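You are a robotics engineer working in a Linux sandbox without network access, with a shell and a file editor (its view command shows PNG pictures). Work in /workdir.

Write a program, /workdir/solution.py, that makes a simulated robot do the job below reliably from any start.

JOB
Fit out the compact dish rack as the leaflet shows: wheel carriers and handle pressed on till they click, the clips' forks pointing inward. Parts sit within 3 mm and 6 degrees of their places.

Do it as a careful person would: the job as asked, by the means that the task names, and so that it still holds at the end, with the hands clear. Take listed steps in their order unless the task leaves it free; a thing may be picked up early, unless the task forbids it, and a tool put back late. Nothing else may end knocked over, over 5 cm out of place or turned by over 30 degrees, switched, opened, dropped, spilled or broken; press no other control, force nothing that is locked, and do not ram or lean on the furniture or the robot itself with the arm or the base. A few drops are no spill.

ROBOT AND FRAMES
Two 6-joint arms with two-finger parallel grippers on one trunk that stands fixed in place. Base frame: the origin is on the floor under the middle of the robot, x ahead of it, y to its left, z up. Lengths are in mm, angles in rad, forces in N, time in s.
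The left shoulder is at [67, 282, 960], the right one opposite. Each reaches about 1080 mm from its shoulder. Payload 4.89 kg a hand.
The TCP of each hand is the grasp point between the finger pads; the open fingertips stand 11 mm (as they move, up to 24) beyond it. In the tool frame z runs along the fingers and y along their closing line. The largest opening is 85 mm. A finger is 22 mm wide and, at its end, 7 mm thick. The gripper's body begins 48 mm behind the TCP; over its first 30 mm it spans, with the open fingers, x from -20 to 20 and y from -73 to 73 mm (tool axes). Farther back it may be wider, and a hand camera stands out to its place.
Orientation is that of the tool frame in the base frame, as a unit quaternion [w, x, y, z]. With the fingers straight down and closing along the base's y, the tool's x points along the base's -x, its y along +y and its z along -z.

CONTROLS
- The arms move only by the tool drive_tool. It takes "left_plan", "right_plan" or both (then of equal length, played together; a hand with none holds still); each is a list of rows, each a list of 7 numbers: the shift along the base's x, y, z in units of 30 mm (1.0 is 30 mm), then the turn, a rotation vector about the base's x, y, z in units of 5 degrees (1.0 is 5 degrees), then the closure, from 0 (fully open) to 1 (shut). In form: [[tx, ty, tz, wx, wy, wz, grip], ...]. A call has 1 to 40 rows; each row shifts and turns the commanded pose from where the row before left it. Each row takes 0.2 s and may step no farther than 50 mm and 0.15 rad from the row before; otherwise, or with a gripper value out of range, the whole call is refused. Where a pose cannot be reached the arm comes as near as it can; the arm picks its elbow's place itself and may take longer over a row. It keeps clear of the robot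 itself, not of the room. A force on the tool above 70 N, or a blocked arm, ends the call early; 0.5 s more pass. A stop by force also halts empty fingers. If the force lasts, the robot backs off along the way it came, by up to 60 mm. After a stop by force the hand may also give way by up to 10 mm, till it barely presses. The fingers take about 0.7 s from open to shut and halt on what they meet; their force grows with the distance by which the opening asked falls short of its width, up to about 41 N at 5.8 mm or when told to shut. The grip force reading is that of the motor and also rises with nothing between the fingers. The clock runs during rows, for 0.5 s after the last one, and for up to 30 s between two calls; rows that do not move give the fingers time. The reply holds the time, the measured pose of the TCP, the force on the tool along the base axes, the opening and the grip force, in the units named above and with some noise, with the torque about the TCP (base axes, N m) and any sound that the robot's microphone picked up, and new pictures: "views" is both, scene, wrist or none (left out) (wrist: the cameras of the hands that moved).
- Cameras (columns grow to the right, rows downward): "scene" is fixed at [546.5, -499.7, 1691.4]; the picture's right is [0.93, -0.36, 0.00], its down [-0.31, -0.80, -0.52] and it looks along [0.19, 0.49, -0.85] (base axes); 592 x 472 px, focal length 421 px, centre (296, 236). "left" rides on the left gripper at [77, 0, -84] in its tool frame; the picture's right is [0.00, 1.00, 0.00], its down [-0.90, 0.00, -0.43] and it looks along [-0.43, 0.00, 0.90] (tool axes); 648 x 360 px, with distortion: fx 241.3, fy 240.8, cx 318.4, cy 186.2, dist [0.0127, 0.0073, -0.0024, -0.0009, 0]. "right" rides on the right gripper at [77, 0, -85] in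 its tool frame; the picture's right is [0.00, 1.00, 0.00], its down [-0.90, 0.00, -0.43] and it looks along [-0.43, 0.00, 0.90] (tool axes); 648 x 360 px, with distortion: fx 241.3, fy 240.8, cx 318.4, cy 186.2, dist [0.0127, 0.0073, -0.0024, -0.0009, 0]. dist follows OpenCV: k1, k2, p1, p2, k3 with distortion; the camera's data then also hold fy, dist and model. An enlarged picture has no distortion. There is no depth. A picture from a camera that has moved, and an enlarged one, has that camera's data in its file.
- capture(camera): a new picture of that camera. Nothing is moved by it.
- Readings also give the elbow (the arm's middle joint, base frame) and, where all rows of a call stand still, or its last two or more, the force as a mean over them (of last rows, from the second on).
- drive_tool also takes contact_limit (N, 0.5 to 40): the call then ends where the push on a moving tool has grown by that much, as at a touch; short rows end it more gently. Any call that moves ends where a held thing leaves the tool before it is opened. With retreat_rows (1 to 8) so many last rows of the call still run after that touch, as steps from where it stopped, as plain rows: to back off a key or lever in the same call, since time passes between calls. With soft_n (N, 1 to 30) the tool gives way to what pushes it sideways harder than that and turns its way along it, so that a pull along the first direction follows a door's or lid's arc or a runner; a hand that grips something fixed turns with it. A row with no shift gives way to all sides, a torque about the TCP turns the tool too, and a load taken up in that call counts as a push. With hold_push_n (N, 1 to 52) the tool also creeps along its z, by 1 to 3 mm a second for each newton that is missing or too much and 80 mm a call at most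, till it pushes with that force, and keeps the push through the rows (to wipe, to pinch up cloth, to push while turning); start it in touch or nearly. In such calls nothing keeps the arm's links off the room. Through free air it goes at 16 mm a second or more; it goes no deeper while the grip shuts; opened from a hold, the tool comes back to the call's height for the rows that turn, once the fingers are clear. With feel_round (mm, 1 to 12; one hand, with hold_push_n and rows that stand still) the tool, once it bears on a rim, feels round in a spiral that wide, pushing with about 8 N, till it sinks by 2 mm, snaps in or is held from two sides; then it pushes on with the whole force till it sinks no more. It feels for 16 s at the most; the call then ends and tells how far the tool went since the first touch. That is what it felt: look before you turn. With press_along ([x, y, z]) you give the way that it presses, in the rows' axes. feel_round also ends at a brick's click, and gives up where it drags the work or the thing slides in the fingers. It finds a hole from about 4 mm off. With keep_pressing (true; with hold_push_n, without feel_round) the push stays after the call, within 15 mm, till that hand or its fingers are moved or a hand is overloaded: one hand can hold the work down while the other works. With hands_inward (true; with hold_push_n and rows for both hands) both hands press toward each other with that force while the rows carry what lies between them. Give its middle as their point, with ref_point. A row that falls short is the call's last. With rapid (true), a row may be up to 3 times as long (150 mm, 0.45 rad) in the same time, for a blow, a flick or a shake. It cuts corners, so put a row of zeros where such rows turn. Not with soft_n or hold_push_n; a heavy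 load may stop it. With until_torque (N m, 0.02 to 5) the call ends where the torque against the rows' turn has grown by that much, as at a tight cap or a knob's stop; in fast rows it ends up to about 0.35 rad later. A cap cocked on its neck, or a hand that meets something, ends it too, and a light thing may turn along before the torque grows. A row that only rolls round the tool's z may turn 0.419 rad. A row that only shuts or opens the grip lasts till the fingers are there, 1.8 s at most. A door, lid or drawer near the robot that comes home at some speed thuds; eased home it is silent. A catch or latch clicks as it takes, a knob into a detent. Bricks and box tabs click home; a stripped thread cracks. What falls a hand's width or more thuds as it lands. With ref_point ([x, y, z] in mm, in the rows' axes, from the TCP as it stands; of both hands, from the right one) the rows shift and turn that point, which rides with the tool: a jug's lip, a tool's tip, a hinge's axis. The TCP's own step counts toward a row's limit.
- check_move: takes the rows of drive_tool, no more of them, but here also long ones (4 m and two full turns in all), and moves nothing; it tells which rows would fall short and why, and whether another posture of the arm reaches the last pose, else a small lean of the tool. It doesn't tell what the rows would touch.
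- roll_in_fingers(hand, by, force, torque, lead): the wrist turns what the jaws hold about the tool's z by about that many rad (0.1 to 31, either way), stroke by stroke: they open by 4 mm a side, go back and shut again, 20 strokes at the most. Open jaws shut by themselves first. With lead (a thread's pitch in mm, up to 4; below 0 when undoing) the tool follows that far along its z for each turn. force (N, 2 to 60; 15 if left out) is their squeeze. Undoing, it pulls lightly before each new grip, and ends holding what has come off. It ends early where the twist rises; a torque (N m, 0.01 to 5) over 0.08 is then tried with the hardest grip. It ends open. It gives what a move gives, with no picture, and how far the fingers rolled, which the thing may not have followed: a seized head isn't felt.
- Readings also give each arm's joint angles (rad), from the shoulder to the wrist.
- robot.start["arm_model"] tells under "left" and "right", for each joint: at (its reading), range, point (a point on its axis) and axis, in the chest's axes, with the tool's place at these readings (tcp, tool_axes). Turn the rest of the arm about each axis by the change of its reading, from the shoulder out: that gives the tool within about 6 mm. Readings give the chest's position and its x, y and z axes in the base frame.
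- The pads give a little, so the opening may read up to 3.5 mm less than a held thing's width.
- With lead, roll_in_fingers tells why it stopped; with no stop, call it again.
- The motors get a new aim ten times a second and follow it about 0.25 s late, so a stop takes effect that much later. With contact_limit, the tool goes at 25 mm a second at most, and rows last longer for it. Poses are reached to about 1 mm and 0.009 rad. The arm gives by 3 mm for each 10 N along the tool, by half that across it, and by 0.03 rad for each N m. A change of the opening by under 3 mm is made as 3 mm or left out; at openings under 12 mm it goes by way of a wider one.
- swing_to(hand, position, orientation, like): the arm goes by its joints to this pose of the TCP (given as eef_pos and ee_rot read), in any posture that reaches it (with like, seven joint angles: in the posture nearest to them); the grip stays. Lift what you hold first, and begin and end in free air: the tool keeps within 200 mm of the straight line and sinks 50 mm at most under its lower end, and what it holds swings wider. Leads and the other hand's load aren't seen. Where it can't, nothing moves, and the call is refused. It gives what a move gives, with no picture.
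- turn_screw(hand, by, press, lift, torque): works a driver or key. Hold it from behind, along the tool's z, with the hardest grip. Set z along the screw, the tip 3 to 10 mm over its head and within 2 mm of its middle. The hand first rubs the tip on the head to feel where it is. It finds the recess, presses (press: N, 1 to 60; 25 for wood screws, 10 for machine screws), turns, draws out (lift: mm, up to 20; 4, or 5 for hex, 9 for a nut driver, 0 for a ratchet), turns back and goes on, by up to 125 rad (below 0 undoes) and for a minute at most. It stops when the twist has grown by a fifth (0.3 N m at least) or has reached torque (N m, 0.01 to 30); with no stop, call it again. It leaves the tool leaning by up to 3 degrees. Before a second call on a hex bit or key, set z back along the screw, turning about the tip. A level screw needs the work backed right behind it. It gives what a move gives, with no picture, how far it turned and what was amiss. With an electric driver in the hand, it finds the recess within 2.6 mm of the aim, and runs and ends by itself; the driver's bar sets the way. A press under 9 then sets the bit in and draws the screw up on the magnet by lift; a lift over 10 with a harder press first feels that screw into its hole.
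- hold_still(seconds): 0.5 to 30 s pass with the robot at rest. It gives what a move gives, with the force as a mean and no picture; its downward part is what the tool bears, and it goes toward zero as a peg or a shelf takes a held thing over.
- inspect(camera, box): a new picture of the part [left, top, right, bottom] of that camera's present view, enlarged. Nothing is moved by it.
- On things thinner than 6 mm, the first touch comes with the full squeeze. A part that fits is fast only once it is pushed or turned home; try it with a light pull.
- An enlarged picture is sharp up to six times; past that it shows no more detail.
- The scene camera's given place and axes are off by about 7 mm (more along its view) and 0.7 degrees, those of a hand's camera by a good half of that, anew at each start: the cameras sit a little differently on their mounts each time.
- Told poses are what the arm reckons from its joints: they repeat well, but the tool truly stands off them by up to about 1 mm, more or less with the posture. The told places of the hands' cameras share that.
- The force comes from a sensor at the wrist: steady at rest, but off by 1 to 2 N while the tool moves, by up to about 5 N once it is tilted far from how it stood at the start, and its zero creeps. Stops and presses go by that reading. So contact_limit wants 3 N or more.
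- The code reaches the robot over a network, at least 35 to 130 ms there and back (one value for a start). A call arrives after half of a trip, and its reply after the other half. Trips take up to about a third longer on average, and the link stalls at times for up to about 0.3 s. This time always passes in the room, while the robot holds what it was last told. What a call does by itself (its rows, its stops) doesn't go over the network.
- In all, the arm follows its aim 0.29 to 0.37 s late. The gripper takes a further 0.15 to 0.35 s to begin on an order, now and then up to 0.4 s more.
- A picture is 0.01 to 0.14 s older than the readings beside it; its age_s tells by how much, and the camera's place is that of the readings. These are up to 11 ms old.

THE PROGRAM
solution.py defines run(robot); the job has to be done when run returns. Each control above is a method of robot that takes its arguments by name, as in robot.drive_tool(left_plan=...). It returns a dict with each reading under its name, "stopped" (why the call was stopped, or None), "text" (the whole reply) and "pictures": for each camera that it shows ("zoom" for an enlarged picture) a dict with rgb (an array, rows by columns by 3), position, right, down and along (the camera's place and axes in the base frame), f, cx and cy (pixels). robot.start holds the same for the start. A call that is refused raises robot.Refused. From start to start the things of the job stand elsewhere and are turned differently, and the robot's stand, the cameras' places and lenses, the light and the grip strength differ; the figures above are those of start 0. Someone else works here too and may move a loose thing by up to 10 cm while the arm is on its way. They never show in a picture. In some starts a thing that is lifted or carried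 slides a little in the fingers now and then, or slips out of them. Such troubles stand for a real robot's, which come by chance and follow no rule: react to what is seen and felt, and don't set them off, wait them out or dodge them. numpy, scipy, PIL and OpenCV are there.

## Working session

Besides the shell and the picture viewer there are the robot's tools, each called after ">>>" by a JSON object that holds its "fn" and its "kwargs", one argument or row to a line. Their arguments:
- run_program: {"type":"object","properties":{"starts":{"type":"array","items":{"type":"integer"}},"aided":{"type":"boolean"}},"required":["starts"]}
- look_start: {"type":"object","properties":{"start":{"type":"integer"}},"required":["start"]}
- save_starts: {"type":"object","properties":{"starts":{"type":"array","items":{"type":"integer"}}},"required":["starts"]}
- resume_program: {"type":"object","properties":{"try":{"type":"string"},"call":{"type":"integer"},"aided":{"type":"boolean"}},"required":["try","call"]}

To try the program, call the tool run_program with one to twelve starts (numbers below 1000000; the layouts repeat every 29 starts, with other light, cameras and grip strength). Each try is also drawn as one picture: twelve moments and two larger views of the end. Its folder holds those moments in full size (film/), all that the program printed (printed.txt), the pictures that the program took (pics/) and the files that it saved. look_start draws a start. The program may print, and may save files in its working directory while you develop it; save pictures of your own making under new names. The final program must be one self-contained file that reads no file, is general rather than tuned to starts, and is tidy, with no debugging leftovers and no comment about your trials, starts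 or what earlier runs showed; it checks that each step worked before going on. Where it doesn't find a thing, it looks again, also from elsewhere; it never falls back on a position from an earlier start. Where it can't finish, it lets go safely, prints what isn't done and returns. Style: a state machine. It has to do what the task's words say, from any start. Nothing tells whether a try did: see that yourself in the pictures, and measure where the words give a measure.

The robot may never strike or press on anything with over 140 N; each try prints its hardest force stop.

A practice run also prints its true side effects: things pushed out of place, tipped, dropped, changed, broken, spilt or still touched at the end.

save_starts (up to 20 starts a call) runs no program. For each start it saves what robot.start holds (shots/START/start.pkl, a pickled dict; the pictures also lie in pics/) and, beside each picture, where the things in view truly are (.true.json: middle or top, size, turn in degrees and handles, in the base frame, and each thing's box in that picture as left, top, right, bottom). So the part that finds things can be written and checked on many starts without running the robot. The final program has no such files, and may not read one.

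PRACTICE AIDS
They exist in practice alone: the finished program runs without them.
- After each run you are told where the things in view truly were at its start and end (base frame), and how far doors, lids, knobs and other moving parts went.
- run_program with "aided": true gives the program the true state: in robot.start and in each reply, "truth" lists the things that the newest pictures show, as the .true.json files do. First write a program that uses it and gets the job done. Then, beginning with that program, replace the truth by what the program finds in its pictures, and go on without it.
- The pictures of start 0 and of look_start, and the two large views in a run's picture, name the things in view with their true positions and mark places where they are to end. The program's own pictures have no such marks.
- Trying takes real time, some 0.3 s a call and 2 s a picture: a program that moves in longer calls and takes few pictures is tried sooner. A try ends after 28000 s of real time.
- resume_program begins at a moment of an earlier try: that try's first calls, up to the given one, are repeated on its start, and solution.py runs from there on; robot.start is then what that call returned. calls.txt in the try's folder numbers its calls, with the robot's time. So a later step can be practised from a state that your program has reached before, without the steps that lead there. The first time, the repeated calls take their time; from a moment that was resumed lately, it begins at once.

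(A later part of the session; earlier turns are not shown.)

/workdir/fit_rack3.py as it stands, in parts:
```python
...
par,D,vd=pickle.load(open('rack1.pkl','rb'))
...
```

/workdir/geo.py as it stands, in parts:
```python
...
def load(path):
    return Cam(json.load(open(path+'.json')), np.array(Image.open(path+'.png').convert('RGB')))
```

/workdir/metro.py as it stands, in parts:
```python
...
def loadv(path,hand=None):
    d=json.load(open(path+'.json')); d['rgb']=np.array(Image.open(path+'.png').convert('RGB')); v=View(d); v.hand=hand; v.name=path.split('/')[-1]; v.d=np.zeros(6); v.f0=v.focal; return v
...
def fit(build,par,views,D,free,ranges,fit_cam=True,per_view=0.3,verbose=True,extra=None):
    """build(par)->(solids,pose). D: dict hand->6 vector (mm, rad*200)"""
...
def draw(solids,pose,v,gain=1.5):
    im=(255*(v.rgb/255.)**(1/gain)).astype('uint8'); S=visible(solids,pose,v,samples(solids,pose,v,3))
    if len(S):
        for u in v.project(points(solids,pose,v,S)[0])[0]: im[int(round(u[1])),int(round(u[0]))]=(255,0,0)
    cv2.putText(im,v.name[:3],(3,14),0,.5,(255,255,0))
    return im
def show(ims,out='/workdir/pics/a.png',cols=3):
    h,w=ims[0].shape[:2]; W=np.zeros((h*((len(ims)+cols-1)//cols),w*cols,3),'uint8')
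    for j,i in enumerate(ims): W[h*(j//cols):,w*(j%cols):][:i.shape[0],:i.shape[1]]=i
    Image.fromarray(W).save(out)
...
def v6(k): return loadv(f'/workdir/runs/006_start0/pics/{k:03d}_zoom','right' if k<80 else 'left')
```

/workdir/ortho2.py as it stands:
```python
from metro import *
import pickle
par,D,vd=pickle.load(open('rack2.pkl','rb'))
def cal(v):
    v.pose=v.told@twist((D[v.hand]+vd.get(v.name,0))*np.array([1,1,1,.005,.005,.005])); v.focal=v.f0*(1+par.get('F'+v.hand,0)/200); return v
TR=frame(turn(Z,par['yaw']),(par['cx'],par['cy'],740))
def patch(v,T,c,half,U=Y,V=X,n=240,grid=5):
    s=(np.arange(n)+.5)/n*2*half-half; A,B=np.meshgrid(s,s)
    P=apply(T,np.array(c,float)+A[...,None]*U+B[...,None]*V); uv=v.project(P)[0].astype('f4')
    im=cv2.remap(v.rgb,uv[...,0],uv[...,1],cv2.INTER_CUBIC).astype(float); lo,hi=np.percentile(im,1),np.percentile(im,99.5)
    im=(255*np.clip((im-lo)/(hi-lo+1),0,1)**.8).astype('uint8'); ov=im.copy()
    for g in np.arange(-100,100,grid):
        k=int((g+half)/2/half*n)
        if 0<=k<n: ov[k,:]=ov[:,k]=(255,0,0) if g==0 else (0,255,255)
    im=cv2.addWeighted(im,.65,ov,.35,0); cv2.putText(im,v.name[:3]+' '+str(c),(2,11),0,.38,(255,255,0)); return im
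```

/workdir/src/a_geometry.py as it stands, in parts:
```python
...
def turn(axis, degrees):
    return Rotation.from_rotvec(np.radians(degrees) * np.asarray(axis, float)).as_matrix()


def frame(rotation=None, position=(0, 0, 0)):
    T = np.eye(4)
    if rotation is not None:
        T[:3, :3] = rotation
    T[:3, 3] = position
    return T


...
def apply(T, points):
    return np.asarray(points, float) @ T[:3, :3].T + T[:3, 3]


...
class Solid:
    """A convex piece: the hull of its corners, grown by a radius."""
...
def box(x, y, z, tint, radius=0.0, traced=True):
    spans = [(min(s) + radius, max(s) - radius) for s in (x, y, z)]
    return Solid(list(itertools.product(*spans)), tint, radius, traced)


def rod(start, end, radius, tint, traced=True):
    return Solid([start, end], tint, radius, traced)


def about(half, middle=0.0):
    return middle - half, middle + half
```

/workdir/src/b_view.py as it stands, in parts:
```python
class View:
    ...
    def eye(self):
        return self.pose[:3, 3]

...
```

View /workdir/pics/a.png

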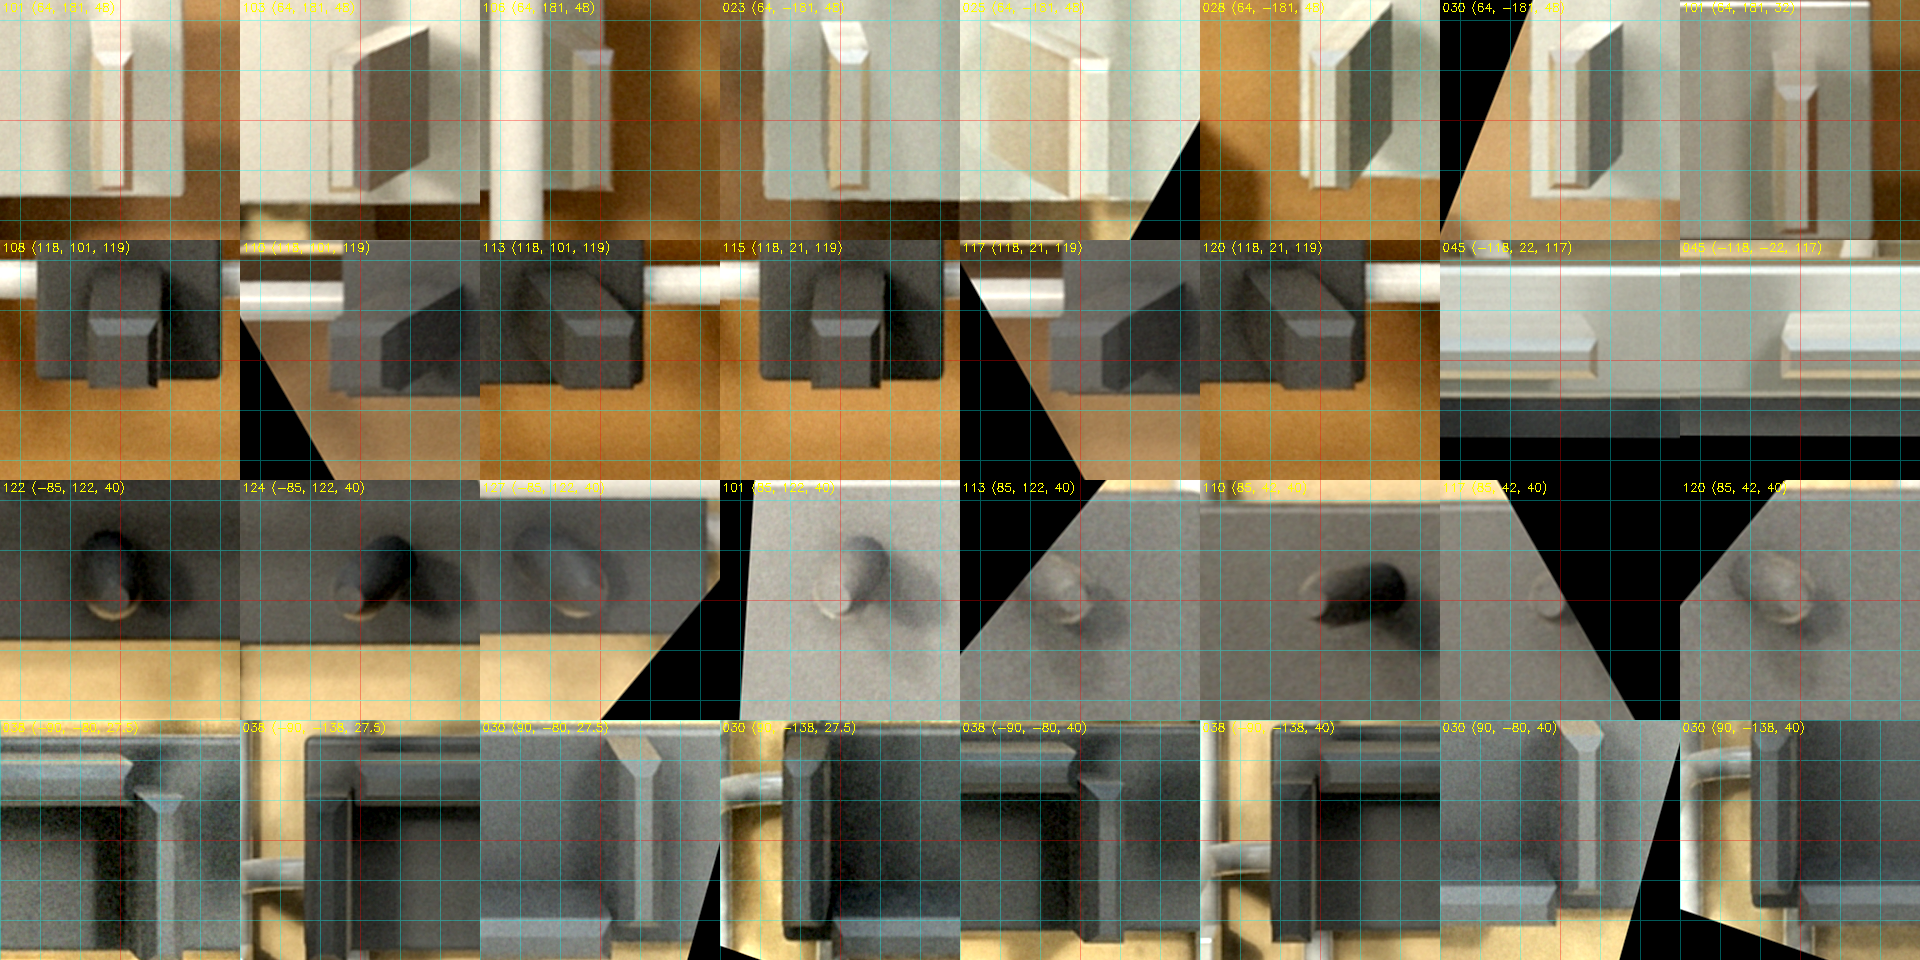

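```bash
cd /workdir
cat > fit_parts.py <<'EOF'
from ortho2 import *
def disc(y,z,r,h,t):
    return Solid([(s*h,y+r*np.cos(a),z+r*np.sin(a)) for s in (-1,1) for a in np.arange(24)*np.pi/12],t)
def v5(k): return loadv(f'/workdir/runs/005_start0/pics/{k:03d}_zoom','right')
def P(g,R=np.eye(3)): return frame(turn(Z,g.yaw)@R,(g.x,g.y,g.z))
def carrier(R):
    def b(p):
        g=type('P',(),p); S=[box(about(g.bx),about(g.by),(g.z0,g.z1),'g'),box(about(g.cx),about(g.cy),(g.z1,g.z2),'g',1.5)]
        for s in (-1,1):
            S.append(disc(s*g.wy,16,g.wr,g.wh,'W'))
            for t in (-1,1): S.append(box((t*g.a0,t*g.a1),(s*17,s*g.ay),(g.az0,g.az1),'g'))
        return S,P(g,R)
    return b
def clip(p):
    g=type('P',(),p); S=[box(about(g.b),about(g.c),(0,g.h),'W'),box(about(g.b),(g.c,g.p),(0,g.t),'W')]
    for s in (-1,1): S.append(Solid([(s*x,y,z) for x,y in ((g.i,g.p),(g.b,g.p),(g.i,g.q),(g.b,g.q2),(g.m-.5,g.e),(g.m+.5,g.e)) for z in (0,g.t2)],'W'))
    return S,P(g)
def tine(p):
    g=type('P',(),p); S=[box(about(g.tx),about(g.ty),(g.tz0,g.tz1),'b',1.5),rod((0,-77,g.bz),(0,77,g.bz),g.br,'w')]
    for s in (-1,1):
        S.append(box(about(g.fx),about(g.fy,s*g.fc),(0,g.fz),'b'))
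        for y in (g.y0,g.y1,g.y2): S.append(rod((0,s*y,g.bz),(0,s*y,g.top),g.r,'w'))
    return S,P(g)
def handle(p):
    g=type('P',(),p); return [box(about(g.a),about(g.b),(0,g.h),'b',1.5)],P(g)
def basket(p):
    g=type('P',(),p); S=[box(about(g.a),about(g.b),(0,3),'d')]
    for s in (-1,1):
        S+=[box((s*(g.a-g.w),s*g.a),about(g.b),(g.h-3,g.h),'d'),box(about(g.a),(s*(g.b-g.w),s*g.b),(g.h-3,g.h),'d')]
        S+=[box((s*(g.a-g.w),s*g.a),about(g.b-1),(3,g.h-3),'d',traced=False),box(about(g.a-1),(s*(g.b-g.w),s*g.b),(3,g.h-3),'d',traced=False)]
        for t in (-1,1): S.append(box((s*(g.a-g.w),s*g.a),(t*(g.b-g.w),t*g.b),(3,g.h-3),'d'))
    return S,P(g)
def divs(p):
    g=type('P',(),p); S=[box(about(g.hx),about(g.hy),(0,g.hz),'j')]
    for y,a in ((g.y0,g.a0),(g.y1,g.a1),(g.y2,g.a2)):
        for q in (box(about(g.w),about(g.t),(0,g.h),'W'),box(about(g.w2),about(g.t2),(g.h3,g.h2),'W',1)):
            q.corners=apply(frame(turn(X,a),(0,y,5)),q.corners); S.append(q)
    return S,P(g)
cp=dict(bx=10,by=18,z0=14,z1=34,cx=10,cy=18,z2=46,wy=34.5,wr=16,wh=7,a0=7.5,a1=10,ay=40,az0=11,az1=21)
jobs={'cu':(carrier(np.eye(3)),dict(cp,x=748,y=-226,z=740,yaw=-8),[v5(k) for k in (14,16,18,21)],('z',)),
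 'cl':(carrier(turn(Y,-90)),dict(cp,x=690+23*np.cos(np.radians(78)),y=-354+23*np.sin(np.radians(78)),z=750,yaw=78),[v5(k) for k in (23,25,28,30)],('z',)),
 'clip':(clip,dict(x=599,y=-71.3,z=740,yaw=-30,b=10,c=10,h=18,p=26,t=6,t2=6,i=3.5,q=42,q2=45,m=7.5,e=50),[v6(k) for k in (53,55,58)],('z',)),
 'tine':(tine,dict(x=782,y=368,z=740,yaw=165,tx=6,ty=18,tz0=5,tz1=64,bz=8,br=2.5,fx=12,fy=8,fc=85,fz=12,y0=36,y1=54,y2=72,top=48,r=2),[v6(k) for k in (138,140,143,145)],('z',)),
 'handle':(handle,dict(x=649,y=342,z=740,yaw=-11,a=9,b=55,h=28),[v6(k) for k in (129,131,133,136)],('z',)),
 'basket':(basket,dict(x=921,y=-364,z=740,yaw=109,a=29,b=95,h=75,w=3),[v6(k) for k in (70,72,75,77)],('z',)),
 'divs':(divs,dict(x=885,y=-231,z=740,yaw=0,hx=37,hy=60,hz=25,y0=-40,y1=0,y2=40,a0=-2,a1=2,a2=2,w=25.5,t=1.5,h=72,w2=17,t2=3,h2=92,h3=70),[v6(k) for k in (60,63,65,68)],('z',))}
if __name__=='__main__':
    ims=[]
    for n in sys.argv[1:]:
        b,p,V,fixed=jobs[n]; p.update(Fleft=par['Fleft'],Fright=par['Fright']); print(n)
        import io,contextlib
        with contextlib.redirect_stdout(io.StringIO()): fit(b,p,V,dict(D),['x','y','yaw'],[4,3,3],False,.15,False)
        fit(b,p,V,dict(D),[k for k in p if k not in fixed and k[0]!='F'],[5,4,4,3,3,2,2,1.5,1,1,1],False,.15,False)
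        so,po=b(p); ims+=[draw(so,po,v) for v in (V[1],V[2])]
        pickle.dump((p,{v.name:v.d for v in V}),open(f'part_{n}.pkl','wb'))
    show([cv2.resize(i,None,fx=.75,fy=.75,interpolation=cv2.INTER_AREA) for i in ims],cols=4)
EOF
python3 fit_parts.py cu cl clip tine handle basket divs | grep -v array
```

```text
cu
{'bx': 9.74, 'by': 18.07, 'z0': 15.7, 'z1': 34.24, 'cx': 10.18, 'cy': 17.98, 'z2': 44.86, 'wy': 34.85, 'wr': 15.8, 'wh': 6.4, 'a0': 7.39, 'a1': 9.92, 'ay': 39.57, 'az0': 13.71, 'az1': 23.24, 'x': 747.48, 'y': -224.3, 'z': 740.0, 'yaw': -7.76, 'Fleft': -0.84, 'Fright': -0.3}
cl
{'bx': 9.58, 'by': 17.85, 'z0': 16.02, 'z1': 34.53, 'cx': 9.4, 'cy': 17.85, 'z2': 45.88, 'wy': 34.81, 'wr': 16.04, 'wh': 6.11, 'a0': 8.01, 'a1': 8.82, 'ay': 39.8, 'az0': 12.96, 'az1': 23.98, 'x': 694.67, 'y': -330.81, 'z': 750.0, 'yaw': 78.11, 'Fleft': -0.84, 'Fright': -0.3}
clip
{'x': 599.2, 'y': -69.93, 'z': 740.0, 'yaw': -30.3, 'b': 10.0, 'c': 9.91, 'h': 16.85, 'p': 26.12, 't': 4.5, 't2': 4.37, 'i': 3.91, 'q': 42.76, 'q2': 45.75, 'm': 8.03, 'e': 49.29, 'Fleft': -0.84, 'Fright': -0.3}
tine
{'x': 781.37, 'y': 367.4, 'z': 740.0, 'yaw': 164.79, 'tx': 5.99, 'ty': 15.71, 'tz0': 3.65, 'tz1': 63.38, 'bz': 8.27, 'br': 2.43, 'fx': 11.79, 'fy': 7.73, 'fc': 84.62, 'fz': 14.03, 'y0': 32.81, 'y1': 50.6, 'y2': 68.54, 'top': 47.85, 'r': 1.76, 'Fleft': -0.84, 'Fright': -0.3}
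handle
{'x': 648.48, 'y': 340.74, 'z': 740.0, 'yaw': -10.66, 'a': 9.0, 'b': 54.59, 'h': 27.87, 'Fleft': -0.84, 'Fright': -0.3}
basket
{'x': 920.41, 'y': -363.0, 'z': 740.0, 'yaw': 108.95, 'a': 28.4, 'b': 94.19, 'h': 75.54, 'w': 1.99, 'Fleft': -0.84, 'Fright': -0.3}
divs
{'x': 884.94, 'y': -229.19, 'z': 740.0, 'yaw': -0.08, 'hx': 33.84, 'hy': 59.77, 'hz': 26.46, 'y0': -40.1, 'y1': -0.06, 'y2': 39.84, 'a0': -2.12, 'a1': 2.03, 'a2': 2.02, 'w': 25.32, 't': 1.57, 'h': 72.23, 'w2': 15.88, 't2': 2.94, 'h2': 91.05, 'h3': 72.19, 'Fleft': -0.84, 'Fright': -0.3}
```

View /workdir/pics/a.png

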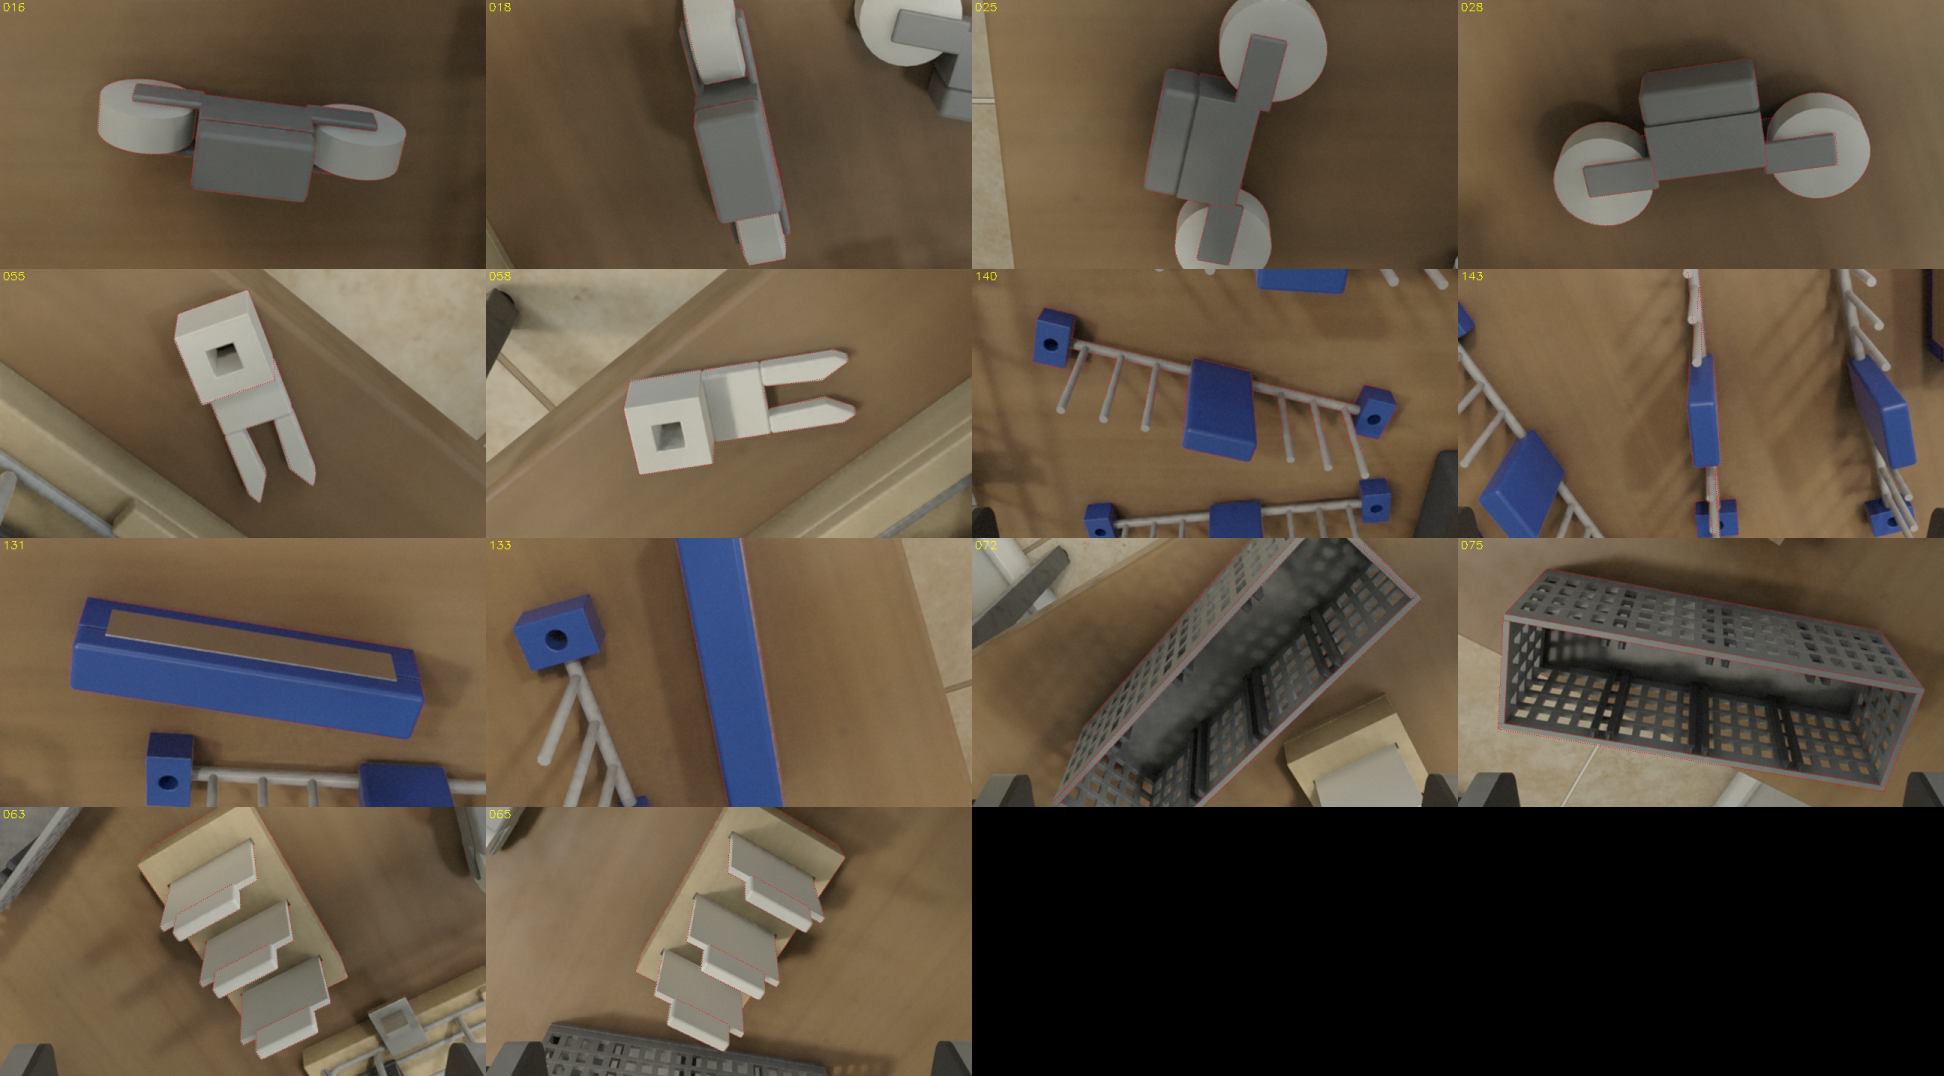

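```bash
cd /workdir; python3 - <<'EOF'
from fit_parts import *
def get(n):
    p,d=pickle.load(open(f'part_{n}.pkl','rb')); vd.update(d); b,_,V,_=jobs[n]; return b(p)[1],[cal(v) for v in V]
ims=[]
T,V=get('cl'); ims+=[patch(V[0],T,(10,30,18),20,Y,Z,300),patch(V[3],T,(0,0,16),15,Y,X,300)]
T,V=get('clip'); ims+=[patch(V[0],T,(0,0,18),12,Y,X,300),patch(V[0],T,(0,38,5),15,Y,X,300)]
T,V=get('tine'); ims+=[patch(V[3],T,(0,85,14),15,Y,X,300),patch(V[3],T,(0,60,28),30,Y,Z,300)]
T,V=get('basket'); ims+=[patch(V[0],T,(0,0,75),35,Y,X,300),patch(V[2],T,(0,0,75),35,Y,X,300),patch(V[2],T,(0,45,75),35,Y,X,300),patch(V[2],T,(0,-45,75),35,Y,X,300),patch(V[1],T,(23,0,60),30,Y,Z,300),patch(V[2],T,(-23,0,60),30,Y,Z,300)]
show(ims,cols=6)
EOF
```

```text
(no output)
```

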